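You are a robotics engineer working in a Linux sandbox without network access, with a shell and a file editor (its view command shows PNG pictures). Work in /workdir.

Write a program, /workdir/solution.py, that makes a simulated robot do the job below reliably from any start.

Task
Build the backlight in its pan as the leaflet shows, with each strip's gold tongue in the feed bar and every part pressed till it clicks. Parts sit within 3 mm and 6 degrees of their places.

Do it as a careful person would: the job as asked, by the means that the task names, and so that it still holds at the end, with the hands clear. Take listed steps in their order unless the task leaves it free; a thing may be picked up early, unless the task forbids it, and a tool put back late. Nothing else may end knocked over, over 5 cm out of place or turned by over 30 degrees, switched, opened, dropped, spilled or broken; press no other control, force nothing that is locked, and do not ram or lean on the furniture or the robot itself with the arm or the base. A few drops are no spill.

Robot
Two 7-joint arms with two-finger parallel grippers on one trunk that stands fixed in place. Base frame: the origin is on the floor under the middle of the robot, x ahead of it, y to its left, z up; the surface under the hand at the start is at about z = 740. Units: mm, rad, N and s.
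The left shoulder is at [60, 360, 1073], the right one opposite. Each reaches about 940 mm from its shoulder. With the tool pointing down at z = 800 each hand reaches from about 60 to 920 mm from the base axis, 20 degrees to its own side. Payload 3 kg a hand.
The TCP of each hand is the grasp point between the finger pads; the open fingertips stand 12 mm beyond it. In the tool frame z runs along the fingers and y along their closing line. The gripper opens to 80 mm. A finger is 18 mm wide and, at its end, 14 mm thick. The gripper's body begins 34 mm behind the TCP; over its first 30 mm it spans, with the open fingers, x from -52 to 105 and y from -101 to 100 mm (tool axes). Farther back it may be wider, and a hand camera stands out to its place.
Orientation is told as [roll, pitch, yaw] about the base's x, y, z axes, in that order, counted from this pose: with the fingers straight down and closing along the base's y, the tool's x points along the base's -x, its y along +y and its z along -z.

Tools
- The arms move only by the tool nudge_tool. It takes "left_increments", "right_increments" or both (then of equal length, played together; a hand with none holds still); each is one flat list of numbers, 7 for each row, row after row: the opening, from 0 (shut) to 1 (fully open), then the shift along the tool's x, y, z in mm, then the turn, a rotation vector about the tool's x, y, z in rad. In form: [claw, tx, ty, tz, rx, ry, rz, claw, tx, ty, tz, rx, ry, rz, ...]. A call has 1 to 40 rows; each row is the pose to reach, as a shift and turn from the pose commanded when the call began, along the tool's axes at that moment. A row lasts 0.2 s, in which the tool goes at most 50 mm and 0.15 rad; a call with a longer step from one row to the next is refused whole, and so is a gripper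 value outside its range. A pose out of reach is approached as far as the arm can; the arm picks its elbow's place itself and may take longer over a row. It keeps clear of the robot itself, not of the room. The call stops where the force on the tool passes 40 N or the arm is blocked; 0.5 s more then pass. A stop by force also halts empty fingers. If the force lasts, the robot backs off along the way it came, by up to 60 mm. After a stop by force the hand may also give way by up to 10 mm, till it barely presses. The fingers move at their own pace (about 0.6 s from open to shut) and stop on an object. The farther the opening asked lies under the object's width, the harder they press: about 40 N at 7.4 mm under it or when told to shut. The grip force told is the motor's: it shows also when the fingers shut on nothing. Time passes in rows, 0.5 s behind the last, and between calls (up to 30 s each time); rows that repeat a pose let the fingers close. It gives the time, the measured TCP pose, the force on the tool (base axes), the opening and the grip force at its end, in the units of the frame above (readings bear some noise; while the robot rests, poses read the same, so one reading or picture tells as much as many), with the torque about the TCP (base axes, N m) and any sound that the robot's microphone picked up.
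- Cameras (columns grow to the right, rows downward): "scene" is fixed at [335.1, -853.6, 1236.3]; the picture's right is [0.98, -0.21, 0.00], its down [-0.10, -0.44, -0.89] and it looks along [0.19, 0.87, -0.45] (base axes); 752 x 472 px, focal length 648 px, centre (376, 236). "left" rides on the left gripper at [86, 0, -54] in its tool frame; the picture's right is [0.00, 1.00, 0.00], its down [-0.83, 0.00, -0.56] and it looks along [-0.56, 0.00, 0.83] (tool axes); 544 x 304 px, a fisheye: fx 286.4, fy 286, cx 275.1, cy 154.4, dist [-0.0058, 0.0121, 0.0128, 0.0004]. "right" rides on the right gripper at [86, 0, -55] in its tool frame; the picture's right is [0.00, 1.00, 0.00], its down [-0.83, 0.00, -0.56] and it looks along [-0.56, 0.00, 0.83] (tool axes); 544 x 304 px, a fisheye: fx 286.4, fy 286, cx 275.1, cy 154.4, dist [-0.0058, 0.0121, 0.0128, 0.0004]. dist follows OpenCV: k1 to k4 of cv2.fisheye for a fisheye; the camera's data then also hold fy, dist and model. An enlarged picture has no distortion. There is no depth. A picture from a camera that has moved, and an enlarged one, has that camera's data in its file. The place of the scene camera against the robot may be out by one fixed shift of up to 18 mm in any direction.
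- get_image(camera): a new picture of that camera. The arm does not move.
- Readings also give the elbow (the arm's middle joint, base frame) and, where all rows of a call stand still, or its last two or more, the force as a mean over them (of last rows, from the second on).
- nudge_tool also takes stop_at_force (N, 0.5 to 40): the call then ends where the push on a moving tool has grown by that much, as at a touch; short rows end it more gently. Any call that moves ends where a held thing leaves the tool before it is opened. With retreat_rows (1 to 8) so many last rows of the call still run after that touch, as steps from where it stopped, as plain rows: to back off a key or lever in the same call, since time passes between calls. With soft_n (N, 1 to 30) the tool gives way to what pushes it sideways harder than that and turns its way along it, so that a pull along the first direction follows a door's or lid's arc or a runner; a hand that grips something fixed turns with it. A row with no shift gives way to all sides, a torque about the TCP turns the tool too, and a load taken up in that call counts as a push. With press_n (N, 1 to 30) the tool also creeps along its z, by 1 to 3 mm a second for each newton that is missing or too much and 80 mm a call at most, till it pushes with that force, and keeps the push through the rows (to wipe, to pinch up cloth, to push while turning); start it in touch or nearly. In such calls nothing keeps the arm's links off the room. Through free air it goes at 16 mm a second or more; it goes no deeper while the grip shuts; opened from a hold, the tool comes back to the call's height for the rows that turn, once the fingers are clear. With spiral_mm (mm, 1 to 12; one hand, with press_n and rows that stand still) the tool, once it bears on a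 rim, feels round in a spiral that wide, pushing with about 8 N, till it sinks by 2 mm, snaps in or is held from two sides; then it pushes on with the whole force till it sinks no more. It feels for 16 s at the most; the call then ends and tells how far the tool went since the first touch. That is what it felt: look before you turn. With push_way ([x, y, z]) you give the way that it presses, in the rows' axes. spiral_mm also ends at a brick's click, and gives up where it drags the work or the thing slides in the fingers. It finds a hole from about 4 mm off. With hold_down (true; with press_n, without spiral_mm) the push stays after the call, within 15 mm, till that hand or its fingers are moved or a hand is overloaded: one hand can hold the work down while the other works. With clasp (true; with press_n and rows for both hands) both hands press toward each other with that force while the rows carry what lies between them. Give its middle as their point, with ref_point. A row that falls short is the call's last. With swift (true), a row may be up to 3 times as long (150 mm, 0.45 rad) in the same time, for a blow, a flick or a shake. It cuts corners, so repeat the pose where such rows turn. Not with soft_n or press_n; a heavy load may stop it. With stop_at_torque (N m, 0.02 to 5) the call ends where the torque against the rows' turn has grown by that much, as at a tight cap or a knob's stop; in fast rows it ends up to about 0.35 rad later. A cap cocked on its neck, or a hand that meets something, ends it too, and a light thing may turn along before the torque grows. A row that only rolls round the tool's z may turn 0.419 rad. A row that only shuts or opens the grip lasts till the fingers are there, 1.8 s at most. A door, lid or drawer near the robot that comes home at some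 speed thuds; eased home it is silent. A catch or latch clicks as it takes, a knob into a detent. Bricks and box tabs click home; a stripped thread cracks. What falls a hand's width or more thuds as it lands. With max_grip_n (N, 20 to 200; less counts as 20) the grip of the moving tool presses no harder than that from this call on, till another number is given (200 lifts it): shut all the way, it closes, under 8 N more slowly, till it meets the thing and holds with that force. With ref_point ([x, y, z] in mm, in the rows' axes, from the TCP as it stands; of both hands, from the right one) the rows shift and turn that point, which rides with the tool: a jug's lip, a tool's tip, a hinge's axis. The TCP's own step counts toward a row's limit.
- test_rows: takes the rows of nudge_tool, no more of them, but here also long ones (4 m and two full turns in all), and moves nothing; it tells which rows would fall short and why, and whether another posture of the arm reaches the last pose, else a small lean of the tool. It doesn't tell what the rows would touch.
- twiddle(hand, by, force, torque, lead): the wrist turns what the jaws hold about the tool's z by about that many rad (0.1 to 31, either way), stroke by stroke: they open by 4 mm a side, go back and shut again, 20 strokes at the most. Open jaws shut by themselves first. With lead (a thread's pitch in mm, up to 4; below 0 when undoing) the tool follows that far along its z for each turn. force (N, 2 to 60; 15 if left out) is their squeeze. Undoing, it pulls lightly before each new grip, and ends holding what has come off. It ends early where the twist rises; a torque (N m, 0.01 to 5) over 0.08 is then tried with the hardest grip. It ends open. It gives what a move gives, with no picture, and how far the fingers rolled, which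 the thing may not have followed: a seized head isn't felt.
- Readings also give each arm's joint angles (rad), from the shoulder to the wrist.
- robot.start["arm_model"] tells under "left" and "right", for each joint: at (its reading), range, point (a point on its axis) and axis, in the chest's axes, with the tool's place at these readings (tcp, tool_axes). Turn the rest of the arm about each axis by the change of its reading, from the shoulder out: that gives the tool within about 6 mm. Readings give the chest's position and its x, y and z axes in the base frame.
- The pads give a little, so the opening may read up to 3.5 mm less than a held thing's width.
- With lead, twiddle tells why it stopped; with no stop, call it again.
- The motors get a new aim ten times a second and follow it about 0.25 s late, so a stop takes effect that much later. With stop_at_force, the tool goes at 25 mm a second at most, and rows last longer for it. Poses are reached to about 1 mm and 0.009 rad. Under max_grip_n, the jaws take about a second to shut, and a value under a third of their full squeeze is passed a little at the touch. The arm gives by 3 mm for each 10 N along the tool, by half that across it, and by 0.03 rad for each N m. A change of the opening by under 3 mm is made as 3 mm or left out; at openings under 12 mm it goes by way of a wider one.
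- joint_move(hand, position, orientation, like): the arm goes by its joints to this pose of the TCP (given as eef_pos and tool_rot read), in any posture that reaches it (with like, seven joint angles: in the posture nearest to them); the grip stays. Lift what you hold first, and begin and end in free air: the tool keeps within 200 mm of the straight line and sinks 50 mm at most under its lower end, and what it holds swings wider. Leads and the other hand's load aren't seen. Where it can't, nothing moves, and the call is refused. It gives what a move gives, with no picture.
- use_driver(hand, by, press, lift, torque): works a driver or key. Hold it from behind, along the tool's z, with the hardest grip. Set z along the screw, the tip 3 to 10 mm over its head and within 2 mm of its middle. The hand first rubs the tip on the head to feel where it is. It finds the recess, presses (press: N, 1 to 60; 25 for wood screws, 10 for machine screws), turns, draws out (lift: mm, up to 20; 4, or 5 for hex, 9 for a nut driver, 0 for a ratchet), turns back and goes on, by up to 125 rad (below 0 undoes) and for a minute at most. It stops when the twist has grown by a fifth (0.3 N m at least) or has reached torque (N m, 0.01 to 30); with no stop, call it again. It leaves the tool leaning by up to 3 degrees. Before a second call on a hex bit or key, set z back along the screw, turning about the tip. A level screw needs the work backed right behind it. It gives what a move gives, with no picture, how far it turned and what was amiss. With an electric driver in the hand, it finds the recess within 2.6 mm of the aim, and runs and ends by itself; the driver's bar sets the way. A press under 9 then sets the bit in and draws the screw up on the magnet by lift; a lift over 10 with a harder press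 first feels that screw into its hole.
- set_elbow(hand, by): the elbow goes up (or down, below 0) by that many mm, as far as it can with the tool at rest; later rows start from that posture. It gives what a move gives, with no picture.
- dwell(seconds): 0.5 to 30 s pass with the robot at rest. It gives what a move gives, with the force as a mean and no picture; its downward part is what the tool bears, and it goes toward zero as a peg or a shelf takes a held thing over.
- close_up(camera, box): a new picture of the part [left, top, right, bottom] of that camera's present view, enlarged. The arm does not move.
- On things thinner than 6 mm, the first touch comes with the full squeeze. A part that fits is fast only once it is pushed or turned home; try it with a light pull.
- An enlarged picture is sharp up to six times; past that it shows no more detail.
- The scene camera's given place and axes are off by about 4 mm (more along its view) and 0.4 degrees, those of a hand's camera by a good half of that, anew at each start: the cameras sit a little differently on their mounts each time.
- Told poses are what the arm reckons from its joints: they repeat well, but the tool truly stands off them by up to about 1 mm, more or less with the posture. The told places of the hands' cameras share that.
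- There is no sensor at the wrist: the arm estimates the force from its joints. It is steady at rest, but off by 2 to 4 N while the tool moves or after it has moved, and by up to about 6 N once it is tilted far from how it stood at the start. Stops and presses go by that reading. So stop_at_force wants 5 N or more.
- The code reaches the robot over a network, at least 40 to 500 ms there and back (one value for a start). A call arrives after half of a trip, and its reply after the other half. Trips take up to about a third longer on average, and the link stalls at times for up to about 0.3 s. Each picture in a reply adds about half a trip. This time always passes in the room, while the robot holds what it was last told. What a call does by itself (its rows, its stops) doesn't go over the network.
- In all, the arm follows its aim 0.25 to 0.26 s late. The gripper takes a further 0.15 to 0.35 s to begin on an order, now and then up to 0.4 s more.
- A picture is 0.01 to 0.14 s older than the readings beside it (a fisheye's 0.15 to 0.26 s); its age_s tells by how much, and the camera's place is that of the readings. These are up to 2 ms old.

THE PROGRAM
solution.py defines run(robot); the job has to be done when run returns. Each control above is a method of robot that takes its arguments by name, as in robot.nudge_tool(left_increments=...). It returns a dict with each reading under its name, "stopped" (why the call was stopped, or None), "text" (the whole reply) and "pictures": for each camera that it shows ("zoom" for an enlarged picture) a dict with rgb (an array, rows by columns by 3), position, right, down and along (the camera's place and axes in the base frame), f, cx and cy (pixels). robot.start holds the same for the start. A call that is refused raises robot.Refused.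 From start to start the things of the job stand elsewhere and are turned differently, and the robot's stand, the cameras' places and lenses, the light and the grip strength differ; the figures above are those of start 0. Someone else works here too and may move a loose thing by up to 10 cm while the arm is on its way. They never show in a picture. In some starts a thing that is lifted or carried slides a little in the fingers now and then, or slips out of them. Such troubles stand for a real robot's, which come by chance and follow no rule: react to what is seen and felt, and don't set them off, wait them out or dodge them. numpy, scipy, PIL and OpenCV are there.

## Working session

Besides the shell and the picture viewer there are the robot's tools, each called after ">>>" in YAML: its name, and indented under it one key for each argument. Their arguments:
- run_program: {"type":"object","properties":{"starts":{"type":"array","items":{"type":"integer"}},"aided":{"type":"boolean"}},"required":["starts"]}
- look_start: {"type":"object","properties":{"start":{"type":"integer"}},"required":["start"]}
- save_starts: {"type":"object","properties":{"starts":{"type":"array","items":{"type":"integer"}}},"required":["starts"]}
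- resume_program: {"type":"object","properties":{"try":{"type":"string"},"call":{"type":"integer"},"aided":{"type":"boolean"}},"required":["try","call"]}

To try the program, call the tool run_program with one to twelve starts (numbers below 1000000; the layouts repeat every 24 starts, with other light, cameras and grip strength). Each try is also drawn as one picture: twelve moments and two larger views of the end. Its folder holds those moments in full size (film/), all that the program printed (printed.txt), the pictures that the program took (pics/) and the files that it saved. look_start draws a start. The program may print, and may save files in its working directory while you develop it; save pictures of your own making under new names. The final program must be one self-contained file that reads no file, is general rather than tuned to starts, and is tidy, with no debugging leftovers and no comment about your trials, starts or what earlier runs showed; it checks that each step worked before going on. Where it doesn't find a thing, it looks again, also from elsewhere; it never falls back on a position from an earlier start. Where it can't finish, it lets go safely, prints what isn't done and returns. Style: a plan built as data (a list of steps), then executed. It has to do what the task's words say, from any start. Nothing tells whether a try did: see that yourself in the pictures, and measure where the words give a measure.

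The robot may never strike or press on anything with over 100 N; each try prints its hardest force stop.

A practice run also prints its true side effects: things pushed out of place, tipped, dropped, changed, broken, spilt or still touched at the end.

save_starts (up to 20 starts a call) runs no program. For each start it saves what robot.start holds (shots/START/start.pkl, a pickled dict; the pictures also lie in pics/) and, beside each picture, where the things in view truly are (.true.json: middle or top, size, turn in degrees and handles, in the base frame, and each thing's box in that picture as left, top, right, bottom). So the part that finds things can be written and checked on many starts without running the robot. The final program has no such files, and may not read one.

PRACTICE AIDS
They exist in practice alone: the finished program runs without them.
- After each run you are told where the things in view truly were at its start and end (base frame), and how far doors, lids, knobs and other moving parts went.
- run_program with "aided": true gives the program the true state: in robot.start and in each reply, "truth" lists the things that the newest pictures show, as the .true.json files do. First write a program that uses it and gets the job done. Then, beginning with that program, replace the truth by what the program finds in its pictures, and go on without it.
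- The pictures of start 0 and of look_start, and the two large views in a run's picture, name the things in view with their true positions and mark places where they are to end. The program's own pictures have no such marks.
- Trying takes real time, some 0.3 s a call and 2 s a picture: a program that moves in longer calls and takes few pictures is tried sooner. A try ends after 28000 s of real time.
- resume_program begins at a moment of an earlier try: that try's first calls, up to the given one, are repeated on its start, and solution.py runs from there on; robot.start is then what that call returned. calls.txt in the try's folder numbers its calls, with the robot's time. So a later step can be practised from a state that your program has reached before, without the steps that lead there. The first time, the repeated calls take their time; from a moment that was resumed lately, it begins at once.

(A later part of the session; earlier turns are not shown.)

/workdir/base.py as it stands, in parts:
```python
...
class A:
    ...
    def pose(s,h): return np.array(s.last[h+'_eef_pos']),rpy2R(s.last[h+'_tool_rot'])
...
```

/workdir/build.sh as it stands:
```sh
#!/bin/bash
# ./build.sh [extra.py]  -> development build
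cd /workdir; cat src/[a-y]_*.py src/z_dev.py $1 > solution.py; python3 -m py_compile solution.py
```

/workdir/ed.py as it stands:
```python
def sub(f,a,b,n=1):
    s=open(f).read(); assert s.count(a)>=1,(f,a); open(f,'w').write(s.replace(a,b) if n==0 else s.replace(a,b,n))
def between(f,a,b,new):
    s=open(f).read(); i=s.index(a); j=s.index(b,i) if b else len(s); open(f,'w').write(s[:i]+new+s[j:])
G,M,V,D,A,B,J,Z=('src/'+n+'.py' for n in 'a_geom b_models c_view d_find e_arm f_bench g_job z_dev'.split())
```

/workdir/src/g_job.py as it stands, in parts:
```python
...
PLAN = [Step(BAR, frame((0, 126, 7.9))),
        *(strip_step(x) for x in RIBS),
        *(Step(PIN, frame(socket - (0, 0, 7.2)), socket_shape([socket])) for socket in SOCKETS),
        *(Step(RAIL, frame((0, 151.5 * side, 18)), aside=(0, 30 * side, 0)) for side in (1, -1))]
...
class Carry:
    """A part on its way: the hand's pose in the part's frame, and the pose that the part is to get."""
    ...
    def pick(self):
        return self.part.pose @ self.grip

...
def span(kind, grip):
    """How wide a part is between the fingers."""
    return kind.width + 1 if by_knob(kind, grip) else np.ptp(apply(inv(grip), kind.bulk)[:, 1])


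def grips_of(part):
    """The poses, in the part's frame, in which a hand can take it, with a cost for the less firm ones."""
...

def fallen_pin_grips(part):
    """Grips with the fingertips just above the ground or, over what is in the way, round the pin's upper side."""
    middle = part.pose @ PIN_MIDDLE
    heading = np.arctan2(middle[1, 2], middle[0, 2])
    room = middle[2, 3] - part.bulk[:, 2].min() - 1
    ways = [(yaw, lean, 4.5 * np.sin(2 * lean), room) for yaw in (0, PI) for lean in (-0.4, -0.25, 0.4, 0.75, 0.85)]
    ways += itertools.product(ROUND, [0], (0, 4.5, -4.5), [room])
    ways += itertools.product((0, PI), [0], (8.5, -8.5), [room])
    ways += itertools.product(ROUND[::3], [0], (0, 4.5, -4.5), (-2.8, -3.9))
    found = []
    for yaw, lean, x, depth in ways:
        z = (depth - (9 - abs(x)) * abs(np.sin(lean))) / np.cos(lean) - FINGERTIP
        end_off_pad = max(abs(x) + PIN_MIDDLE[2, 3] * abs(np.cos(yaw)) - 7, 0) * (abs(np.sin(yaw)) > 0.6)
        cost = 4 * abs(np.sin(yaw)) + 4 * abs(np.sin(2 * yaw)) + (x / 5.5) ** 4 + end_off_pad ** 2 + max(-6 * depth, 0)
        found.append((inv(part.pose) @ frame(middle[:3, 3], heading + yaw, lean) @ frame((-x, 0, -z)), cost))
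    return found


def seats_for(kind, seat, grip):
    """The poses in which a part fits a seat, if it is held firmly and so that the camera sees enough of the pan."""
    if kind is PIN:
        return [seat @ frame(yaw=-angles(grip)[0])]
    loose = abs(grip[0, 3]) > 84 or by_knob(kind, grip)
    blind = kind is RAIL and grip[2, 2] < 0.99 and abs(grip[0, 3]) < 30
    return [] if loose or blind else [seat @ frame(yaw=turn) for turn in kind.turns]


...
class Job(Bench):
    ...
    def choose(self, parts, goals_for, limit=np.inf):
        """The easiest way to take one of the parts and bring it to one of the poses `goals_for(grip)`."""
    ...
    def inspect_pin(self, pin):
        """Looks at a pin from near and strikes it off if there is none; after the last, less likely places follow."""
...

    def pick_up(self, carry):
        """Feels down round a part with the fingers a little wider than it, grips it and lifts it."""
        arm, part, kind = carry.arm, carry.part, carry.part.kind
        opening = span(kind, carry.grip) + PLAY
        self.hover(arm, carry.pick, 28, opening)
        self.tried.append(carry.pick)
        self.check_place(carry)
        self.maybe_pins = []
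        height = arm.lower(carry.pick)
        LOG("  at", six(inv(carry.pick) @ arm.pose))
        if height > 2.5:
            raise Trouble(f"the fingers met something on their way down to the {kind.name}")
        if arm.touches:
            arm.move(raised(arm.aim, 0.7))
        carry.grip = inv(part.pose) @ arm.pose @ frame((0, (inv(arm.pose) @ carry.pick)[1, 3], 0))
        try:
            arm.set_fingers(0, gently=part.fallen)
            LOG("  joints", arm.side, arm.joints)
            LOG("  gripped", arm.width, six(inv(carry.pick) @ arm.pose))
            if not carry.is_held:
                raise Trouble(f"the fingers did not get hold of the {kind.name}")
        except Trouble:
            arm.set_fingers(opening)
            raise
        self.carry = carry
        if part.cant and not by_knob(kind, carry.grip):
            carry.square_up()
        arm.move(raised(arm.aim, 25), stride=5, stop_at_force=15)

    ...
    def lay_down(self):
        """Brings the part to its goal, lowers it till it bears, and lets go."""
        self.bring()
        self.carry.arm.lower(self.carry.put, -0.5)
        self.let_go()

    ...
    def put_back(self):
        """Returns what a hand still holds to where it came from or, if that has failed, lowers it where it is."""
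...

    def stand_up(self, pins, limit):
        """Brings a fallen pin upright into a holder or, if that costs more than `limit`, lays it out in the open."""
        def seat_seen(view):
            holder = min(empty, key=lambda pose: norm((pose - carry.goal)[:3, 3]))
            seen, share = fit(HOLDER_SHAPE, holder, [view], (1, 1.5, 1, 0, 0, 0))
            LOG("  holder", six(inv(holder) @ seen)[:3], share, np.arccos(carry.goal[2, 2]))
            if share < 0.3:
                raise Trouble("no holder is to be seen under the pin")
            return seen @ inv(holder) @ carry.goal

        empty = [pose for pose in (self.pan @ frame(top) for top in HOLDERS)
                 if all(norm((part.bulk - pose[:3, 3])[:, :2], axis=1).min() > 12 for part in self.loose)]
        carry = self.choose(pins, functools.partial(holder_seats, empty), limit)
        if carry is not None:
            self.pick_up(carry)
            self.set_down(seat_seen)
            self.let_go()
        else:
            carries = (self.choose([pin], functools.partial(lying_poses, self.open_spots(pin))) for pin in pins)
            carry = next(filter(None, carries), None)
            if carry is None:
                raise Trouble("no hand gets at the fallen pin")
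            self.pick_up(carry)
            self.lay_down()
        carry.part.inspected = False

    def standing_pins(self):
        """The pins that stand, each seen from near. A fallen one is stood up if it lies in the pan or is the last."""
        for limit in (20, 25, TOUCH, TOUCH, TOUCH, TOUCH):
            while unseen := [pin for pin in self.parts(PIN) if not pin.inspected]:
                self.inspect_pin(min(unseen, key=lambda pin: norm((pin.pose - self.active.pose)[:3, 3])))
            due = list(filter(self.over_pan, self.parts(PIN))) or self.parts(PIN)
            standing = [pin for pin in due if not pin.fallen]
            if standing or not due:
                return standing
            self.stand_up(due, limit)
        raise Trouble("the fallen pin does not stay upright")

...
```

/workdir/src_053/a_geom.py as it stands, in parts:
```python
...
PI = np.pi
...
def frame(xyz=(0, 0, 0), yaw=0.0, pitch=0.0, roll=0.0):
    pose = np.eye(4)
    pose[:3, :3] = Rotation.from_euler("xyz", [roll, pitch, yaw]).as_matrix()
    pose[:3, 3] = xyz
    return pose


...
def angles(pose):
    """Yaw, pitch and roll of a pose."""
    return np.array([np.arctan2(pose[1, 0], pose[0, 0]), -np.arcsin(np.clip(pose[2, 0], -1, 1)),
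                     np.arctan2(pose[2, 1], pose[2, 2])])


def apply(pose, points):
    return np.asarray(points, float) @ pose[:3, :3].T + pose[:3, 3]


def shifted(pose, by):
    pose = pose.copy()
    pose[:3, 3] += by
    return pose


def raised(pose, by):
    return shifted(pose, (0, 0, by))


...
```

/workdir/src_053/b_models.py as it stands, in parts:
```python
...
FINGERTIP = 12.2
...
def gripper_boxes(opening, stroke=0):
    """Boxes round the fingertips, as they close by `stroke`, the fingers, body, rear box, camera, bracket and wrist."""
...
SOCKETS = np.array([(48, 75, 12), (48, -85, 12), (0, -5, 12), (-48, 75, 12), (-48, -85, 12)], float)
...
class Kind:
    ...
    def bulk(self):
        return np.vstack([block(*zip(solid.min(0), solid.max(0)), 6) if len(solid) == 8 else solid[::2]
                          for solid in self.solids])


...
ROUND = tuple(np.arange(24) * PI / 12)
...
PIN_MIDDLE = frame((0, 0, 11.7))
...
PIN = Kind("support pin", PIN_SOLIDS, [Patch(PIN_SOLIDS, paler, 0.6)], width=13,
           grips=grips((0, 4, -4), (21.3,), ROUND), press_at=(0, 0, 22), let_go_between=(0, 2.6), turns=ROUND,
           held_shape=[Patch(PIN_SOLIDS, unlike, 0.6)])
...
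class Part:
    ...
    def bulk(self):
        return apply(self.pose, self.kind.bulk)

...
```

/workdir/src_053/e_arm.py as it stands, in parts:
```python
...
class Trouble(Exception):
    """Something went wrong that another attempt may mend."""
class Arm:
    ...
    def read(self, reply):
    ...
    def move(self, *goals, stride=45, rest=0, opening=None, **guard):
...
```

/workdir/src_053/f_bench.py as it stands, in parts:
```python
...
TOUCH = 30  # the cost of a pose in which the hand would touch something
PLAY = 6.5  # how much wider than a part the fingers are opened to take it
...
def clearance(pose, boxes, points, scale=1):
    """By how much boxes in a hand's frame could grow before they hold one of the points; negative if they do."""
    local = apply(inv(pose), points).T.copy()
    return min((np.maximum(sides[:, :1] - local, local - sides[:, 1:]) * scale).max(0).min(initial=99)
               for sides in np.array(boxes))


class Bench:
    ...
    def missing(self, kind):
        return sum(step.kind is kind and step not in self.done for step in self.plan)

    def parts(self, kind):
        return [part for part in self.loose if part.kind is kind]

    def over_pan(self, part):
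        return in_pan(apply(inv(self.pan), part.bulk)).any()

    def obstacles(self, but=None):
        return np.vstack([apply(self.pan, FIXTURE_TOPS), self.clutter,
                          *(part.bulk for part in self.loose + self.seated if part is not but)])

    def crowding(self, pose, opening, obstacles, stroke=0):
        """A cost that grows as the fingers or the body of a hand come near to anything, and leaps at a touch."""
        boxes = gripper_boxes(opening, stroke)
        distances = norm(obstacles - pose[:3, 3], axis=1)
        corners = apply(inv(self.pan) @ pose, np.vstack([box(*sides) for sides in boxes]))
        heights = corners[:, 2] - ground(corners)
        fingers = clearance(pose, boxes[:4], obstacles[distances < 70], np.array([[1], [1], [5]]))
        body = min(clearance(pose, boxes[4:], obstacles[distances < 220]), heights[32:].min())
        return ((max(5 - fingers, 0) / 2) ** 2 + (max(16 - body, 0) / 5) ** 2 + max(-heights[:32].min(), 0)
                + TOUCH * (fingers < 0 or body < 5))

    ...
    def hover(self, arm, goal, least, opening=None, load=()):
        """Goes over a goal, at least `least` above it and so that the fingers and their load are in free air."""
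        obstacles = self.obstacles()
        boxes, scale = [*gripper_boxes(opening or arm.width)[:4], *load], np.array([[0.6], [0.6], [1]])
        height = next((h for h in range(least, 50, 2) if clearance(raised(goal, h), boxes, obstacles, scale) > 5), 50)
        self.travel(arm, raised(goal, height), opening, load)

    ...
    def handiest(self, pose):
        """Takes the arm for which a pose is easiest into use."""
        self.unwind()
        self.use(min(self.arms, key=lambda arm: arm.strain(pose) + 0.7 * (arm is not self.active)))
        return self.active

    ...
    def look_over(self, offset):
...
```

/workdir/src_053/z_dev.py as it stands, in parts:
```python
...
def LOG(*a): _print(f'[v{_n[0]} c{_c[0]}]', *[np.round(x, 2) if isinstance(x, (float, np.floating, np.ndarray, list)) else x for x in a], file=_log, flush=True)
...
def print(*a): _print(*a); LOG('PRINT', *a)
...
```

```bash
cd /workdir; cp final_048.py solution.py; grep -vE "parked|joints" runs/055_start329/log.txt | cut -c1-170; cat x_drop3.py | head -60
```

```text
[v10 c24]   pan [ 0.04  0.26  0.    0.    0.   -2.97] 0.79
[v10 c24] survey rail(2,-243,0) rail(2,-289,0)  pin(-158,-259,0)  pin(3,-106,0)  pin(93,138,-18)
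[v10 c24] support pin at (0, -5) of the pan
[v12 c28]   pin [ 89.87 116.32  23.33] [-0.66  0.59  0.47] 0.29
[v12 c30]   untangled [-0.19 -0.8  -0.21  2.82 -0.17  1.11 -0.26] [ 0.2   0.1  -0.5   1.99 -3.   -4.  ]
[v14 c34]   pin [   1.74 -105.53    9.5 ] [-0.4  -0.92  0.  ] 1.0
[v16 c38]   pin [-157.66 -257.88   11.76] [0. 0. 1.] 1.0
[v16 c38]   spots [-160.    200.     13.93] [-130.   -250.      7.98] [-160.    125.      5.26] [-160.      5.      2.92] [-160.     20.      1.62] [-160.     35.      3.
[v16 c38]   option 31.78 right [-6.7 11.7] [   1.74 -105.53   16.2     0.11   -0.  ] [-160.     35.     13.2    -0.79    0.  ]
[v17 c41]   pre [ 0.12  0.77 -0.51  0.    0.   -0.  ] 1.0
[v17 c49]   at [-0.4   0.8   0.41 -2.    0.   -2.73]
[v17 c50]   gripped 14.4 [ 0.19  0.68 -0.    2.   -0.   -0.  ]
[v19 c64]   pin [-157.12   33.28    6.5 ] [-0.05  1.    0.  ] 0.85
[v19 c64]   option 0.75 right [ 0.  21.3] [-157.66 -257.88   21.36    0.79   -0.  ] [ 0.  -5.  26.1 -0.  -0. ]
[v20 c67]   pre [ 0.22 -0.01 -0.27  0.    0.    0.  ] 0.99
[v20 c70]   at [-0.1  0.  -0.4 -0.   2.   3.6]
[v20 c71]   gripped 11.8 [ 0.07 -0.07  0.1  -0.    0.    0.  ]
[v21 c75]   hold [-0.   -0.    0.77  0.    0.    0.  ] 0.91
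[v21 c75]   pan [ 0.27 -0.37  0.    0.    0.    0.41] 0.74
[v21 c80]   down 1.07 [-0.4  -0.04  1.06  5.   -3.99  5.87] False
[v21 c85]   press 24 0.19 [0.81 0.45] 1 [-0.5  0.5  2.6]

_bring = Job.bring; _drops = []
def bring(self, *a):
    if not _drops:
        rng = np.random.default_rng(int(abs(self.arms[0].mount[0, 3] * 1000))); _drops.extend([rng, [rng.integers(0, 5), 10, 11]])
    if len(self.done) not in _drops[1]: return _bring(self, *a)
    _drops[1].remove(len(self.done))
    arm = self.carry.arm
    self.use(arm)
    def move(*goals, **kw):
        del arm.move
        poses = arm.way(goals); r = max(int(_drops[0].uniform(.2, 1) * len(poses)), 1); poses = (poses + poses[-1:] * 3)[:r + 3]
        rows = arm.rows(poses); v = rows[arm.side + '_increments']
        for i in range(r, len(poses)): v[7 * i] = .5
        arm.read(arm.robot.nudge_tool(**rows)); arm.aim = poses[-1]; arm.set_fingers(0)
        raise Trouble('TEST DROP at %s' % (inv(self.pan) @ poses[r])[:3, 3].round())
    arm.move = move
    _bring(self, *a)
Job.bring = bring
```

```bash
cd /workdir; export OMP_NUM_THREADS=1 OPENBLAS_NUM_THREADS=1; cat > x_chan.py <<'E'
CASES = [(-48, 57, 0), (-48, -66, 1.57), (0, -25, 0), (48, 55, 1.57), (-48, 93, 0.8), (48, -65, -1.57), (-44, -103, 2.5), (3, 16, 0.7)]
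def main(job):
    job.done = PLAN[:8]
    pin = Part(PIN, job.pan @ frame((-157, 33, -5))); job.loose = [pin]
    for x, y, yaw in CASES:
        LOG('CASE', x, y, yaw)
        if not pin.inspected: job.inspect_pin(pin)
        spot = job.pan @ frame((x, y, 13.5), yaw)
        carry = job.choose([pin], lambda grip: [spot @ frame((0, 0, 6.5), pitch=PI / 2) @ inv(PIN_MIDDLE)])
        job.pick_up(carry); job.lay_down(); pin.inspected = False
        for k in range(5):
            try:
                job.put_back()
                job.inspect_pin(pin)
                if not job.loose:
                    job.look_over(0)
                    cands = [p for p in job.parts(PIN) + job.maybe_pins if job.over_pan(p)]; job.maybe_pins = []
                    for pin in cands:
                        job.loose = [pin]; job.inspect_pin(pin)
                        if job.loose: break
                    else: print('lost'); return
                if not job.over_pan(pin): print('case', x, y, yaw, 'out after', k); break
                job.stand_up([pin], 0)
            except job.mishaps as m: print(m)
        else: print('case', x, y, yaw, 'STUCK'); return
        job.tried = []
E
python3 mkres.py 053_329 45 x_chan.py; tail -2 runs/055_start329/calls.txt
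```

```text
373 704.1 s nudge_tool
374 704.9 s nudge_tool
```

>>> resume_program:
  try: "055_start329"
  call: 374

```text
start 329: the program ran to its end; ended at 917 s after 105 calls; force stops 0; side effects: none; picture: runs/056_start329/film.png
truly, at the start (base frame, mm): green feed bar middle [419.0, 40.0, 769.0], turned 0.0 degrees; short light strip middle [589.0, 104.0, 768.0], turned 0.0 degrees; short light strip middle [589.0, 150.0, 768.0], turned -180.0 degrees; short light strip middle [589.0, 196.0, 768.0], turned 0.0 degrees; short light strip middle [589.0, -284.0, 768.0], turned -180.0 degrees; white support pin middle [388.0, 59.0, 763.0], turned -114.0 degrees; white support pin middle [419.0, -80.0, 763.0], turned -137.0 degrees; white support pin middle [461.0, -54.0, 763.0], turned -88.0 degrees; white support pin middle [384.0, -87.0, 763.0], turned 110.0 degrees; white support pin middle [427.0, -347.0, 763.0], turned 138.0 degrees; black end rail middle [587.0, -332.0, 758.0], turned -90.0 degrees; black end rail middle [587.0, -378.0, 758.0], turned -90.0 degrees; green polish jar middle [422.0, 262.0, 769.0], turned -90.0 degrees; red screen brush middle [418.0, 322.0, 785.0], turned -90.0 degrees; blue screen spray middle [422.0, -440.0, 795.0], turned -90.0 degrees; screen care caddy middle [602.0, 335.0, 755.0], turned -90.0 degrees
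truly, at the end (base frame, mm): green feed bar middle [585.0, 37.0, 765.0], turned -90.0 degrees; short light strip middle [513.0, -91.0, 768.0], turned -90.0 degrees; short light strip middle [561.0, -91.0, 768.0], turned -90.0 degrees; short light strip middle [609.0, -91.0, 768.0], turned -90.0 degrees; short light strip middle [657.0, -91.0, 768.0], turned -90.0 degrees; white support pin middle [388.0, 59.0, 763.0], turned -114.0 degrees; white support pin middle [633.0, -174.0, 768.0], turned -135.0 degrees; white support pin middle [633.0, -14.0, 768.0], turned -89.0 degrees; white support pin middle [424.0, 192.0, 759.0], turned -89.0 degrees; white support pin middle [585.0, -94.0, 768.0], turned 93.0 degrees; black end rail middle [587.0, -332.0, 758.0], turned -90.0 degrees; black end rail middle [587.0, -378.0, 758.0], turned -90.0 degrees; green job board middle [657.0, -90.0, 752.0], turned -90.0 degrees; backlight pan middle [585.0, -89.0, 765.0], turned -90.0 degrees; backlight leaflet middle [834.0, -90.0, 885.0], turned -90.0 degrees; blue screen spray middle [422.0, -440.0, 795.0], turned -90.0 degrees
the fingers did not get hold of the support pin
the left arm was stopped in row 1 (left hand): the held thing left the tool; the commanded pose is now the measured one
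lost
seated 8 real 217 cpu 26
```

```bash
cd /workdir; cp final_048.py solution.py; grep -vE "parked|joints|spots|  pan " runs/056_start329/log.txt | cut -c1-150
```

```text
[v0 c3] CASE -48 57 0
[v2 c7]   pin [-157.09   34.11    6.5 ] [-0.04  1.    0.  ] 0.94
[v2 c7]   option 22.98 right [-6.7 11.7] [-157.09   34.11   13.2     1.61    0.  ] [-48.   57.   26.7   0.    0. ]
[v3 c10]   pre [ 0.29 -0.08  0.18 -0.    0.    0.  ] 1.0
[v3 c15]   at [-0.14 -0.39  0.29 -2.   -2.   -1.82]
[v3 c16]   gripped 12.0 [ 0.   -0.39  0.1  -0.   -0.    0.  ]
[v5 c28]   pin [-47.92  57.27   9.5 ] [ 1. -0.  0.] 0.99
[v5 c28]   option 43.16 right [-15.   11.7] [-47.92  57.27  24.5    3.14  -0.  ] [-160.    20.    21.5    0.     0. ]
[v6 c32]   pre [-0.1   0.3  -1.25 -0.    0.    0.  ] 0.99
[v6 c41]   at [ 0.4  -0.27 -0.1   5.    7.   -0.31]
[v6 c42]   gripped 0.0 [-0.63 -0.95  4.6  -5.   -4.    0.01]
[v6 c43] PRINT the fingers did not get hold of the support pin
[v8 c49]   pin [-47.63  58.82   9.5 ] [ 1.   -0.01  0.  ] 0.97
[v8 c50]   option 49.09 left [-15.   11.7] [-47.63  58.82  24.5   -0.01  -0.  ] [-160.   275.    21.5    0.    -0. ]
[v9 c53]   pre [ 0.09  0.28 -0.48  0.    0.   -0.  ] 1.0
[v9 c61]   at [-0.26 -0.26  0.19  4.99 -5.01 -2.28]
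[v9 c62]   gripped 11.0 [-0.01  0.64  0.2   0.   -0.    0.  ]
[v9 c66] PRINT the left arm was stopped in row 1 (left hand): the held thing left the tool; the commanded pose is now the measured one
[v11 c75]   pin [-54.95  61.64  11.2 ] [ 0.68 -0.23 -0.7 ] 0.24
[v21 c96] survey rail(2,-243,0) rail(2,-289,0)  pin(-160,282,-7)  pin(-160,184,0)
[v23 c100]   pin [-90.3   81.43  27.07] [ 0.59 -0.61 -0.53] 0.51
[v25 c105]   pin [ 89.74 115.26  23.27] [ 0.79  0.25 -0.57] 0.31
[v25 c105] PRINT lost
```

```bash
cd /workdir; export OMP_NUM_THREADS=1 OPENBLAS_NUM_THREADS=1; cat > e6.py <<'E'
from ed import *
sub(J,"max(-6 * depth, 0)","max(-8 * depth, 0)")
sub(J,'''    def pick_up(self, carry):
        """Feels down round a part with the fingers a little wider than it, grips it and lifts it."""
        arm, part, kind = carry.arm, carry.part, carry.part.kind
        opening = span(kind, carry.grip) + PLAY
        self.hover(arm, carry.pick, 28, opening)
''','''    def reach_round(self, carry):
        """Feels down round a part with the fingers a little wider than it."""
        arm, kind = carry.arm, carry.part.kind
        self.hover(arm, carry.pick, 28, span(kind, carry.grip) + PLAY)
''')
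sub(J,'''            arm.move(raised(arm.aim, 0.7))
        carry.grip =''','''            arm.move(raised(arm.aim, 0.7))

    def pick_up(self, carry):
        self.reach_round(carry)
        arm, part, kind, opening = carry.arm, carry.part, carry.part.kind, carry.arm.opening
        carry.grip =''')
sub(J,'''    def stand_up(self, pins, limit):''','''    def move_fallen(self, carry):
        """Takes a fallen pin to its goal or, if only its upper side is free, sweeps it away from the socket by it."""
        arm, middle = carry.arm, (carry.part.pose @ PIN_MIDDLE)[:3, 3]
        place = apply(inv(self.pan), middle)
        gap = min(place - SOCKETS, key=norm)
        if norm(gap) < 35 and place[1] < SOCKETS[:, 1].max() and carry.pick[2, 3] - FINGERTIP > middle[2]:
            shift = (np.copysign(44, gap[1]) - gap[1]) * self.pan[:3, 1]
            self.reach_round(carry)
            arm.move(shifted(arm.aim, shift), stride=2, stop_at_force=10)
            arm.move(raised(arm.aim, 24), stride=8)
            carry.part.pose = shifted(carry.part.pose, shift)
        else:
            self.pick_up(carry)
            self.lay_down()

    def stand_up(self, pins, limit):''')
sub(J,'''                raise Trouble("no hand gets at the fallen pin")
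            self.pick_up(carry)
            self.lay_down()
''','''                raise Trouble("no hand gets at the fallen pin")
            self.move_fallen(carry)
''')
E
python3 e6.py; python3 mkres.py 053_329 45 x_chan.py
```

```text
(no output)
```

>>> resume_program:
  try: "055_start329"
  call: 374

```text
start 329: the program crashed; ended at 981 s after 153 calls; force stops 0; side effects: none; picture: runs/057_start329/film.png
truly, at the start (base frame, mm): green feed bar middle [419.0, 40.0, 769.0], turned 0.0 degrees; short light strip middle [589.0, 104.0, 768.0], turned 0.0 degrees; short light strip middle [589.0, 150.0, 768.0], turned -180.0 degrees; short light strip middle [589.0, 196.0, 768.0], turned 0.0 degrees; short light strip middle [589.0, -284.0, 768.0], turned -180.0 degrees; white support pin middle [388.0, 59.0, 763.0], turned -114.0 degrees; white support pin middle [419.0, -80.0, 763.0], turned -137.0 degrees; white support pin middle [461.0, -54.0, 763.0], turned -88.0 degrees; white support pin middle [384.0, -87.0, 763.0], turned 110.0 degrees; white support pin middle [427.0, -347.0, 763.0], turned 138.0 degrees; black end rail middle [587.0, -332.0, 758.0], turned -90.0 degrees; black end rail middle [587.0, -378.0, 758.0], turned -90.0 degrees; green polish jar middle [422.0, 262.0, 769.0], turned -90.0 degrees; red screen brush middle [418.0, 322.0, 785.0], turned -90.0 degrees; blue screen spray middle [422.0, -440.0, 795.0], turned -90.0 degrees; screen care caddy middle [602.0, 335.0, 755.0], turned -90.0 degrees
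truly, at the end (base frame, mm): green feed bar middle [585.0, 37.0, 765.0], turned -90.0 degrees; short light strip middle [513.0, -91.0, 768.0], turned -90.0 degrees; short light strip middle [561.0, -91.0, 768.0], turned -90.0 degrees; short light strip middle [609.0, -91.0, 768.0], turned -90.0 degrees; short light strip middle [657.0, -91.0, 768.0], turned -90.0 degrees; white support pin middle [388.0, 59.0, 763.0], turned -114.0 degrees; white support pin middle [633.0, -174.0, 768.0], turned -135.0 degrees; white support pin middle [633.0, -14.0, 768.0], turned -89.0 degrees; white support pin middle [424.0, -69.0, 758.0], turned -44.0 degrees; white support pin middle [585.0, -94.0, 768.0], turned 93.0 degrees; black end rail middle [587.0, -332.0, 758.0], turned -90.0 degrees; black end rail middle [587.0, -378.0, 758.0], turned -90.0 degrees; backlight pan middle [585.0, -89.0, 765.0], turned -90.0 degrees; green job board middle [657.0, -90.0, 752.0], turned -90.0 degrees; red screen brush middle [418.0, 322.0, 785.0], turned -90.0 degrees; green polish jar middle [422.0, 262.0, 769.0], turned -90.0 degrees
case -48 57 0 out after 2
case -48 -66 1.57 out after 2
Traceback (most recent call last):
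  File "solution.py", line 1778, in run
    t = time.time(); _run(Counting(robot)); _print('seated', len(B[0].seated), 'real', round(time.time() - t), 'cpu', round(time.process_time()))
                     ~~~~^^^^^^^^^^^^^^^^^
  File "solution.py", line 1791, in _run
    main(job)
    ~~~~^^^^^
  File "solution.py", line 1801, in main
    job.pick_up(carry); job.lay_down(); pin.inspected = False
    ~~~~~~~~~~~^^^^^^^
  File "solution.py", line 1406, in pick_up
    arm.move(raised(arm.aim, 25), stride=5, stop_at_force=15)
    ~~~~~~~~^^^^^^^^^^^^^^^^^^^^^^^^^^^^^^^^^^^^^^^^^^^^^^^^^
  File "solution.py", line 898, in move
    raise Trouble(f"the {self.side} arm was {reply['stopped']}")
<run_path>.Trouble: the right arm was stopped in row 3 (right hand): the held thing left the tool; the commanded pose is now the measured one
```

```bash
cd /workdir; cp final_048.py solution.py; grep -vE "parked|joints|spots|  pan |  pre " runs/057_start329/log.txt | cut -c1-140
```

```text
[v0 c3] CASE -48 57 0
[v2 c7]   pin [-157.07   34.04    6.5 ] [-0.04  1.    0.  ] 0.88
[v2 c7]   option 22.98 right [-6.7 11.7] [-157.07   34.04   13.2     1.61   -0.  ] [-48.   57.   26.7   0.   -0. ]
[v3 c13]   at [ 0.17  0.07  0.29 -5.   -1.99 -2.54]
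[v3 c14]   gripped 12.2 [ 0.    0.07  0.1   0.   -0.   -0.  ]
[v5 c24]   pin [-48.53  56.32   9.5 ] [ 1.   -0.01  0.  ] 0.96
[v5 c24]   option 48.76 right [-15.   11.7] [-48.53  56.32  24.5    3.13  -0.  ] [-160.    20.    21.5    0.     0. ]
[v6 c31]   at [ 0.38  0.26  0.1   4.   -1.99  3.86]
[v8 c38]   pin [-49.02  34.38   9.5 ] [ 1.   -0.01  0.  ] 0.98
[v8 c38]   option 23.19 right [-6.7 11.7] [-49.02  34.38  16.2   -0.01  -0.  ] [-130.   -250.     13.2    -0.78   -0.  ]
[v9 c51]   at [ 0.55  0.51  0.1  -0.   -3.   -2.26]
[v9 c52]   gripped 12.2 [ 0.1   0.21  0.1  -0.    0.   -0.  ]
[v11 c67]   pin [-130.7  -249.43    6.5 ] [ 0.71 -0.71  0.  ] 0.94
[v11 c67] PRINT case -48 57 0 out after 2
[v11 c67] CASE -48 -66 1.57
[v11 c67]   option 27.62 right [-6.7 11.7] [-130.7  -249.43   13.2     0.78   -0.  ] [-48.   -66.    26.7   -3.14   0.  ]
[v12 c80]   at [-0.37  0.17 -0.02 -0.   -2.   -0.86]
[v12 c81]   gripped 20.4 [-0.    0.31  0.    0.    0.   -0.  ]
[v14 c93]   pin [-48.1  -65.53   9.5 ] [0.01 1.   0.  ] 0.96
[v14 c93]   option 52.5 right [-15.   11.7] [-48.1  -65.53  24.5   -0.01   0.  ] [-160.     20.     21.5     1.57    0.  ]
[v15 c106]   at [-0.05  0.21 -0.21 -3.99  2.01 -5.66]
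[v17 c112]   pin [-47.69 -44.71   9.5 ] [0.01 1.   0.  ] 0.98
[v17 c112]   option 27.41 right [-6.7 11.7] [-47.69 -44.71  16.2   -0.01   0.  ] [-160.     20.     13.2     1.57    0.  ]
[v18 c125]   at [ 0.14  0.13  0.46 -4.   -2.    0.58]
[v18 c126]   gripped 19.7 [-0.    0.23  0.    4.    0.    0.  ]
[v20 c140]   pin [-159.44   17.79    6.5 ] [-1.   -0.01  0.  ] 0.99
[v20 c140] PRINT case -48 -66 1.57 out after 2
[v20 c140] CASE 0 -25 0
[v20 c140]   option 54.56 right [-15.   11.7] [-159.44   17.79   21.5     2.36   -0.  ] [  0.   -25.    35.    -0.78  -0.  ]
[v21 c151]   at [-0.88 -0.17 -0.06  0.01 -5.    3.11]
[v21 c152]   gripped 9.6 [-0.42 -0.02  1.2  -0.01  0.   -2.  ]
```

```bash
cd /workdir; export OMP_NUM_THREADS=1 OPENBLAS_NUM_THREADS=1; cat > e7.py <<'E'
from ed import *
old=open('src_053/g_job.py').read()
between(J,'def fallen_pin_grips(part):','def seats_for(',old[old.index('def fallen_pin_grips(part):'):old.index('def seats_for(')])
between(J,'    def move_fallen(','    def stand_up(','''    def sweep_clear(self, pin):
        """Sweeps a pin along its channel, by its upper side, if no finger fits between it and an empty socket."""
        place = apply(inv(self.pan), (pin.pose @ PIN_MIDDLE)[:3, 3])
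        socket = min(SOCKETS[-self.missing(PIN):], key=lambda top: norm(top - place))
        x, y, z = place - socket
        shift = np.clip(socket[1] + np.copysign(44, y), -122, 108) - place[1]
        if abs(x) > 14 or z > 0 or shift * np.sign(y) < 6:
            return False
        start = self.pan @ frame(socket + (x / 2, y, 0.3 + FINGERTIP))
        carry = Carry(self.handiest(start), pin, inv(pin.pose) @ start, shifted(pin.pose, shift * self.pan[:3, 1]))
        self.reach_round(carry)
        carry.arm.move(carry.arm.aim @ frame((0, shift, 0)), stride=2, stop_at_force=10)
        carry.arm.move(raised(carry.arm.aim, 24), stride=8)
        pin.pose, pin.inspected = carry.goal, False
        return True

''')
sub(J,'''            self.move_fallen(carry)
''','''            self.pick_up(carry)
            self.lay_down()
''')
sub(J,'''            self.stand_up(due, limit)
''','''            if not self.sweep_clear(due[0]):
                self.stand_up(due, limit)
''')
sub('x_chan.py',"job.stand_up([pin], 0)","job.sweep_clear(pin) or job.stand_up([pin], 0)")
between('x_chan.py',"CASES","def main","CASES = [(-44, -103, 2.5), (-52, 55, 0.8), (-48, -104, 0), (-48, -104, 1.57), (-48, 93, 0.3), (3, 16, 0.7)]\n")
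E
python3 e7.py; python3 mkres.py 053_329 45 x_chan.py
```

```text
(no output)
```

>>> resume_program:
  try: "055_start329"
  call: 374

```text
start 329: the program ran to its end; ended at 885 s after 104 calls; force stops 0; side effects: bl strip0 is still touched; picture: runs/058_start329/film.png
truly, at the start (base frame, mm): green feed bar middle [419.0, 40.0, 769.0], turned 0.0 degrees; short light strip middle [589.0, 104.0, 768.0], turned 0.0 degrees; short light strip middle [589.0, 150.0, 768.0], turned -180.0 degrees; short light strip middle [589.0, 196.0, 768.0], turned 0.0 degrees; short light strip middle [589.0, -284.0, 768.0], turned -180.0 degrees; white support pin middle [388.0, 59.0, 763.0], turned -114.0 degrees; white support pin middle [419.0, -80.0, 763.0], turned -137.0 degrees; white support pin middle [461.0, -54.0, 763.0], turned -88.0 degrees; white support pin middle [384.0, -87.0, 763.0], turned 110.0 degrees; white support pin middle [427.0, -347.0, 763.0], turned 138.0 degrees; black end rail middle [587.0, -332.0, 758.0], turned -90.0 degrees; black end rail middle [587.0, -378.0, 758.0], turned -90.0 degrees; green polish jar middle [422.0, 262.0, 769.0], turned -90.0 degrees; red screen brush middle [418.0, 322.0, 785.0], turned -90.0 degrees; blue screen spray middle [422.0, -440.0, 795.0], turned -90.0 degrees; screen care caddy middle [602.0, 335.0, 755.0], turned -90.0 degrees
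truly, at the end (base frame, mm): green feed bar middle [585.0, 37.0, 765.0], turned -90.0 degrees; short light strip middle [513.0, -91.0, 768.0], turned -90.0 degrees; short light strip middle [561.0, -91.0, 768.0], turned -90.0 degrees; short light strip middle [609.0, -91.0, 768.0], turned -90.0 degrees; short light strip middle [657.0, -91.0, 768.0], turned -90.0 degrees; white support pin middle [388.0, 59.0, 763.0], turned -114.0 degrees; white support pin middle [633.0, -174.0, 768.0], turned -135.0 degrees; white support pin middle [633.0, -14.0, 768.0], turned -89.0 degrees; white support pin middle [536.0, -210.0, 763.0], turned -158.0 degrees; white support pin middle [585.0, -94.0, 768.0], turned 93.0 degrees; black end rail middle [587.0, -332.0, 758.0], turned -90.0 degrees; black end rail middle [587.0, -378.0, 758.0], turned -90.0 degrees; backlight pan middle [585.0, -89.0, 765.0], turned -90.0 degrees; green job board middle [657.0, -90.0, 752.0], turned -90.0 degrees; blue screen spray middle [422.0, -440.0, 795.0], turned -90.0 degrees; purple screen cloth middle [563.0, -500.0, 759.0], its own corners [[495.0, -409.0, 759.0], [568.0, -491.0, 741.0], [616.0, -545.0, 741.0], [592.0, -397.0, 740.0]], 24% lying open
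the fingers met something on their way down to the support pin
the fingers met something on their way down to the support pin
the fingers met something on their way down to the support pin
the fingers met something on their way down to the support pin
case -44 -103 2.5 STUCK
seated 8 real 177 cpu 18
```

```bash
cd /workdir; cp final_048.py solution.py; grep -vE "parked|joints|spots|  pan |  pre " runs/058_start329/log.txt | cut -c1-130
```

```text
[v0 c3] CASE -44 -103 2.5
[v2 c7]   pin [-157.13   34.1     6.5 ] [-0.04  1.    0.  ] 0.89
[v2 c7]   option 23.62 right [-6.7 11.7] [-157.13   34.1    13.2     1.61   -0.  ] [ -44.  -103.    26.7    2.5   -0. ]
[v3 c17]   at [ 0.26 -0.17 -0.33  2.   -0.01 -5.91]
[v3 c18]   gripped 12.2 [-0.39  0.24 -0.   -0.   -0.   -0.  ]
[v5 c32]   pin [ -44.35 -102.09    9.5 ] [-0.8  0.6  0. ] 1.0
[v6 c44]   at [ 0.58 -0.19  0.39  2.    0.    1.9 ]
[v8 c50]   pin [ -49.39 -119.81    9.5 ] [-0.38  0.93  0.  ] 0.98
[v8 c50]   option 81.34 right [-6.7 11.7] [ -49.39 -119.81   16.2     2.48    0.  ] [-130.  -280.    13.2    0.    -0. ]
[v9 c59]   at [-1.14  0.45 15.   -4.   -2.01  3.72]
[v9 c59] PRINT the fingers met something on their way down to the support pin
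[v11 c65]   pin [ -49.02 -119.48    9.5 ] [-0.38  0.93  0.  ] 0.98
[v11 c65]   option 79.12 right [-6.7 11.7] [ -49.02 -119.48   16.2    -0.66   -0.  ] [-130.   -250.     13.2     2.36    0.  ]
[v12 c78]   at [-0.01  0.22  9.91  3.    3.   -2.56]
[v12 c78] PRINT the fingers met something on their way down to the support pin
[v14 c83]   pin [ -49.42 -119.41    9.5 ] [-0.38  0.92  0.  ] 0.98
[v14 c83]   option 85.31 right [-6.7 11.7] [ -49.42 -119.41   16.2     0.66   -0.  ] [-160.   -265.     13.2    -0.78   -0.  ]
[v15 c91]   at [ 0.37  0.11 15.1  -0.01  5.    3.82]
[v15 c91] PRINT the fingers met something on their way down to the support pin
[v17 c96]   pin [ -49.43 -119.52    9.5 ] [-0.38  0.93  0.  ] 0.99
[v17 c96]   option 85.74 right [-6.7 11.7] [ -49.43 -119.52   16.2     1.96    0.  ] [-130.  -280.    13.2    0.    -0. ]
[v18 c104]   at [-0.27 -0.07 16.09 -1.    2.    1.68]
[v18 c104] PRINT the fingers met something on their way down to the support pin
[v18 c104] PRINT case -44 -103 2.5 STUCK
```

```bash
cd /workdir; export OMP_NUM_THREADS=1 OPENBLAS_NUM_THREADS=1; cat > e8.py <<'E'
from ed import *
between(J,'def fallen_pin_grips(part):','def seats_for(','''def fallen_pin_grips(part):
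    """Grips with the fingertips near the ground: leaning ones along the pin, upright ones from all sides."""
    middle = part.pose @ PIN_MIDDLE
    heading = np.arctan2(middle[1, 2], middle[0, 2])
    room = middle[2, 3] - part.bulk[:, 2].min() - 1
    ways = [(yaw, lean, 4.5 * np.sin(2 * lean), 0) for yaw in (0, PI) for lean in (-0.4, -0.25, 0.4, 0.75, 0.85)]
    ways += [*itertools.product(ROUND, [0], (0, 4.5, -4.5), (0, 4)), *itertools.product((0, PI), [0], (8.5, -8.5), [0])]
    found = []
    for yaw, lean, x, rise in ways:
        z = (room - rise - (9 - abs(x)) * abs(np.sin(lean))) / np.cos(lean) - FINGERTIP
        end_off_pad = max(abs(x) + PIN_MIDDLE[2, 3] * abs(np.cos(yaw)) - 7, 0) * (abs(np.sin(yaw)) > 0.6)
        found.append((inv(part.pose) @ frame(middle[:3, 3], heading + yaw, lean) @ frame((-x, 0, -z)),
                      4 * (abs(np.sin(yaw)) + abs(np.sin(2 * yaw)) + rise) + (x / 5.5) ** 4 + end_off_pad ** 2))
    return found


''')
E
python3 e8.py; python3 mkres.py 053_329 45 x_chan.py
```

```text
(no output)
```

>>> resume_program:
  try: "055_start329"
  call: 374

```text
start 329: the program ran to its end; ended at 877 s after 98 calls; force stops 0; side effects: bl strip0 is still touched; bl strip1 is still touched; picture: runs/059_start329/film.png
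truly, at the start (base frame, mm): green feed bar middle [419.0, 40.0, 769.0], turned 0.0 degrees; short light strip middle [589.0, 104.0, 768.0], turned 0.0 degrees; short light strip middle [589.0, 150.0, 768.0], turned -180.0 degrees; short light strip middle [589.0, 196.0, 768.0], turned 0.0 degrees; short light strip middle [589.0, -284.0, 768.0], turned -180.0 degrees; white support pin middle [388.0, 59.0, 763.0], turned -114.0 degrees; white support pin middle [419.0, -80.0, 763.0], turned -137.0 degrees; white support pin middle [461.0, -54.0, 763.0], turned -88.0 degrees; white support pin middle [384.0, -87.0, 763.0], turned 110.0 degrees; white support pin middle [427.0, -347.0, 763.0], turned 138.0 degrees; black end rail middle [587.0, -332.0, 758.0], turned -90.0 degrees; black end rail middle [587.0, -378.0, 758.0], turned -90.0 degrees; green polish jar middle [422.0, 262.0, 769.0], turned -90.0 degrees; red screen brush middle [418.0, 322.0, 785.0], turned -90.0 degrees; blue screen spray middle [422.0, -440.0, 795.0], turned -90.0 degrees; screen care caddy middle [602.0, 335.0, 755.0], turned -90.0 degrees
truly, at the end (base frame, mm): green feed bar middle [585.0, 37.0, 765.0], turned -90.0 degrees; short light strip middle [513.0, -91.0, 768.0], turned -90.0 degrees; short light strip middle [561.0, -91.0, 768.0], turned -90.0 degrees; short light strip middle [609.0, -91.0, 768.0], turned -90.0 degrees; short light strip middle [657.0, -92.0, 768.0], turned -90.0 degrees; white support pin middle [388.0, 59.0, 763.0], turned -114.0 degrees; white support pin middle [632.0, -174.0, 768.0], turned -135.0 degrees; white support pin middle [633.0, -14.0, 768.0], turned -89.0 degrees; white support pin middle [536.0, -207.0, 763.0], turned -156.0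 degrees; white support pin middle [585.0, -94.0, 768.0], turned 93.0 degrees; black end rail middle [587.0, -332.0, 758.0], turned -90.0 degrees; black end rail middle [587.0, -378.0, 758.0], turned -90.0 degrees; backlight pan middle [585.0, -89.0, 765.0], turned -90.0 degrees; green job board middle [657.0, -90.0, 752.0], turned -90.0 degrees; blue screen spray middle [422.0, -440.0, 795.0], turned -90.0 degrees; purple screen cloth middle [563.0, -500.0, 759.0], its own corners [[495.0, -409.0, 759.0], [568.0, -491.0, 741.0], [616.0, -545.0, 741.0], [592.0, -397.0, 740.0]], 24% lying open
the fingers met something on their way down to the support pin
the fingers met something on their way down to the support pin
the fingers met something on their way down to the support pin
the fingers met something on their way down to the support pin
case -44 -103 2.5 STUCK
seated 8 real 174 cpu 17
```

```bash
cd /workdir; cp final_048.py solution.py; grep -vE "parked|joints|spots|  pan |  pre " runs/059_start329/log.txt | cut -c1-130
```

```text
[v0 c3] CASE -44 -103 2.5
[v2 c7]   pin [-157.13   34.01    6.5 ] [-0.04  1.    0.  ] 0.87
[v2 c7]   option 23.62 right [-6.7 11.7] [-157.13   34.01   13.2     1.61   -0.  ] [ -44.  -103.    26.7    2.5   -0. ]
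[v3 c17]   at [-0.37  0.3   0.2   2.01  7.   -1.89]
[v3 c18]   gripped 12.2 [-0.    0.3   0.1  -0.06  0.02  9.  ]
[v5 c30]   pin [ -43.79 -102.88    9.5 ] [-0.8  0.6  0. ] 0.99
[v6 c42]   at [-0.19  0.29  0.57  0.01  3.   -7.1 ]
[v8 c48]   pin [ -49.36 -117.13    9.5 ] [-0.41  0.91  0.  ] 0.98
[v8 c48]   option 82.31 right [-6.7 11.7] [ -45.24 -115.3    16.2     0.42   -0.  ] [-156.82 -268.18   13.2    -0.78   -0.  ]
[v9 c53]   at [-0.15 -0.39 15.87  2.    2.    4.21]
[v9 c53] PRINT the fingers met something on their way down to the support pin
[v11 c58]   pin [ -48.77 -117.26    9.5 ] [-0.41  0.91  0.  ] 0.99
[v11 c58]   option 80.19 right [-6.7 11.7] [ -48.77 -117.26   16.2     2.51   -0.  ] [-130.  -280.    13.2    0.    -0. ]
[v12 c67]   at [ 0.05  0.6  15.7   9.   -1.99  3.02]
[v12 c67] PRINT the fingers met something on their way down to the support pin
[v14 c73]   pin [ -49.06 -117.33    9.5 ] [-0.41  0.91  0.  ] 0.98
[v14 c73]   option 81.13 right [-6.7 11.7] [ -49.06 -117.33   16.2    -0.63   -0.  ] [-130.   -250.     13.2     2.36    0.  ]
[v15 c82]   at [ 0.08  0.16 11.13  5.    2.01  2.09]
[v15 c82] PRINT the fingers met something on their way down to the support pin
[v17 c87]   pin [ -49.34 -117.24    9.5 ] [-0.4   0.91  0.  ] 0.99
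[v17 c87]   option 84.52 right [-6.7 11.7] [ -45.22 -115.43   16.2    -2.73   -0.  ] [-133.18 -253.18   13.2     0.79   -0.  ]
[v18 c98]   at [ 0.02 -0.37 10.04 -1.    1.    4.23]
[v18 c98] PRINT the fingers met something on their way down to the support pin
[v18 c98] PRINT case -44 -103 2.5 STUCK
```

```bash
cd /workdir; export OMP_NUM_THREADS=1 OPENBLAS_NUM_THREADS=1; cat > t38.py <<'E'
from dev import *
job=Job.__new__(Job); job.pan=frame((585,-90,752)); job.plan=PLAN; job.done=PLAN[:8]; job.loose=[]; job.clutter=np.zeros((0,3))
ob=job.obstacles()
for x,y,h in [(-49.36,-117.13,1.99),(-49.4,-119.8,1.96),(-48,-119,0),(-48,-119,1.57),(-48,105,0.3),(-48,102,1.57)]:
    pin=Part(PIN,job.pan@frame((x,y,9.5),h,PI/2)@inv(PIN_MIDDLE)); R=[]
    for g,c in grips_of(pin):
        p=pin.pose@g; w=span(PIN,g)+PLAY; b=gripper_boxes(w,0); near=ob[norm(ob-p[:3,3],axis=1)<70]; S=np.array([[1],[1],[5]])
        R.append([c+job.crowding(p,w,ob,0),c,angles(p)[0],angles(p)[1],p[2,3]-752,w,clearance(p,b[:2],near,S),clearance(p,b[2:4],near,S)])
    R=np.array(R); print(x,y,h); print(R[np.argsort(R[:,0])][:4:2]); print(R[np.argsort(-R[:,-2:].min(1))][:4:2])
E
python3 t38.py
```

```text
-49.36 -117.13 1.99
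[[59.19  4.45 -2.72  0.   16.2  28.5  -4.95 -4.7 ]
 [59.19  5.46 -0.63  0.   16.2  22.51 -4.74 -1.74]]
[[67.01 24.45  2.78  0.   20.2  23.89 -2.09  6.  ]
 [64.   20.    0.42 -0.   20.2  28.5  -2.48  6.  ]]
-49.4 -119.8 1.96
[[58.06  5.46 -0.66 -0.   16.2  22.51 -4.51 -3.97]
 [61.89 22.93 -0.13 -0.   20.2  26.85 -0.99  6.  ]]
[[73.56 34.6  -0.13 -0.   20.2  26.85 -0.99  6.  ]
 [73.56 34.6   3.01  0.   20.2  26.85 -0.99  6.  ]]
-48 -119 0
[[18.33 16.    0.   -0.   20.2  19.5   1.95  6.  ]
 [18.77 16.45  0.   -0.   20.2  19.5   1.95  6.  ]]
[[18.77 16.45  0.   -0.   20.2  19.5   1.95  6.  ]
 [18.33 16.    0.   -0.   20.2  19.5   1.95  6.  ]]
-48 -119 1.57
[[62.12  0.45 -1.57 -0.   16.2  19.5  -6.26 10.54]
 [62.56  0.02  1.57 -0.25 18.05 19.5  -6.41 10.53]]
[[64.36 21.86 -0.26  0.   20.2  28.42 -2.07  6.  ]
 [64.5  21.86 -2.88 -0.   20.2  28.42 -2.11  6.  ]]
-48 105 0.3
[[54.78  0.45 -2.84  0.   16.2  19.5  -4.87  7.12]
 [56.15  0.12  0.3   0.4  18.74 19.5  -5.1   3.21]]
[[62.18  0.44  0.3   0.75 19.06 19.5  -3.97 -2.44]
 [54.78  0.45 -2.84  0.   16.2  19.5  -4.87  7.12]]
-48 102 1.57
[[61.46  6.93 -2.62 -0.   16.2  26.85 -4.91  6.42]
 [61.64  0.   -1.57 -0.   16.2  19.5  -6.25 10.53]]
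[[61.46  6.93 -2.62 -0.   16.2  26.85 -4.91  6.42]
 [61.46  6.93  0.52  0.   16.2  26.85 -4.91  6.42]]
```

```bash
cd /workdir; export OMP_NUM_THREADS=1 OPENBLAS_NUM_THREADS=1; cat > e9.py <<'E'
from ed import *
sub(B,"+ TOUCH * (fingers < 0 or body < 5))","+ TOUCH * (fingers < 0 or body < 5) + 5 * max(-fingers, 0))")
sub(J,"-122, 108)","-124, 108)")
between('x_chan.py',"CASES","def main","CASES = [(-52, 55, 0.8), (-48, -104, 0), (-44, -103, 2.5), (-48, -104, 1.57), (-48, 93, 0.3)]\n")
E
python3 e9.py; python3 mkres.py 053_329 45 x_chan.py
```

```text
(no output)
```

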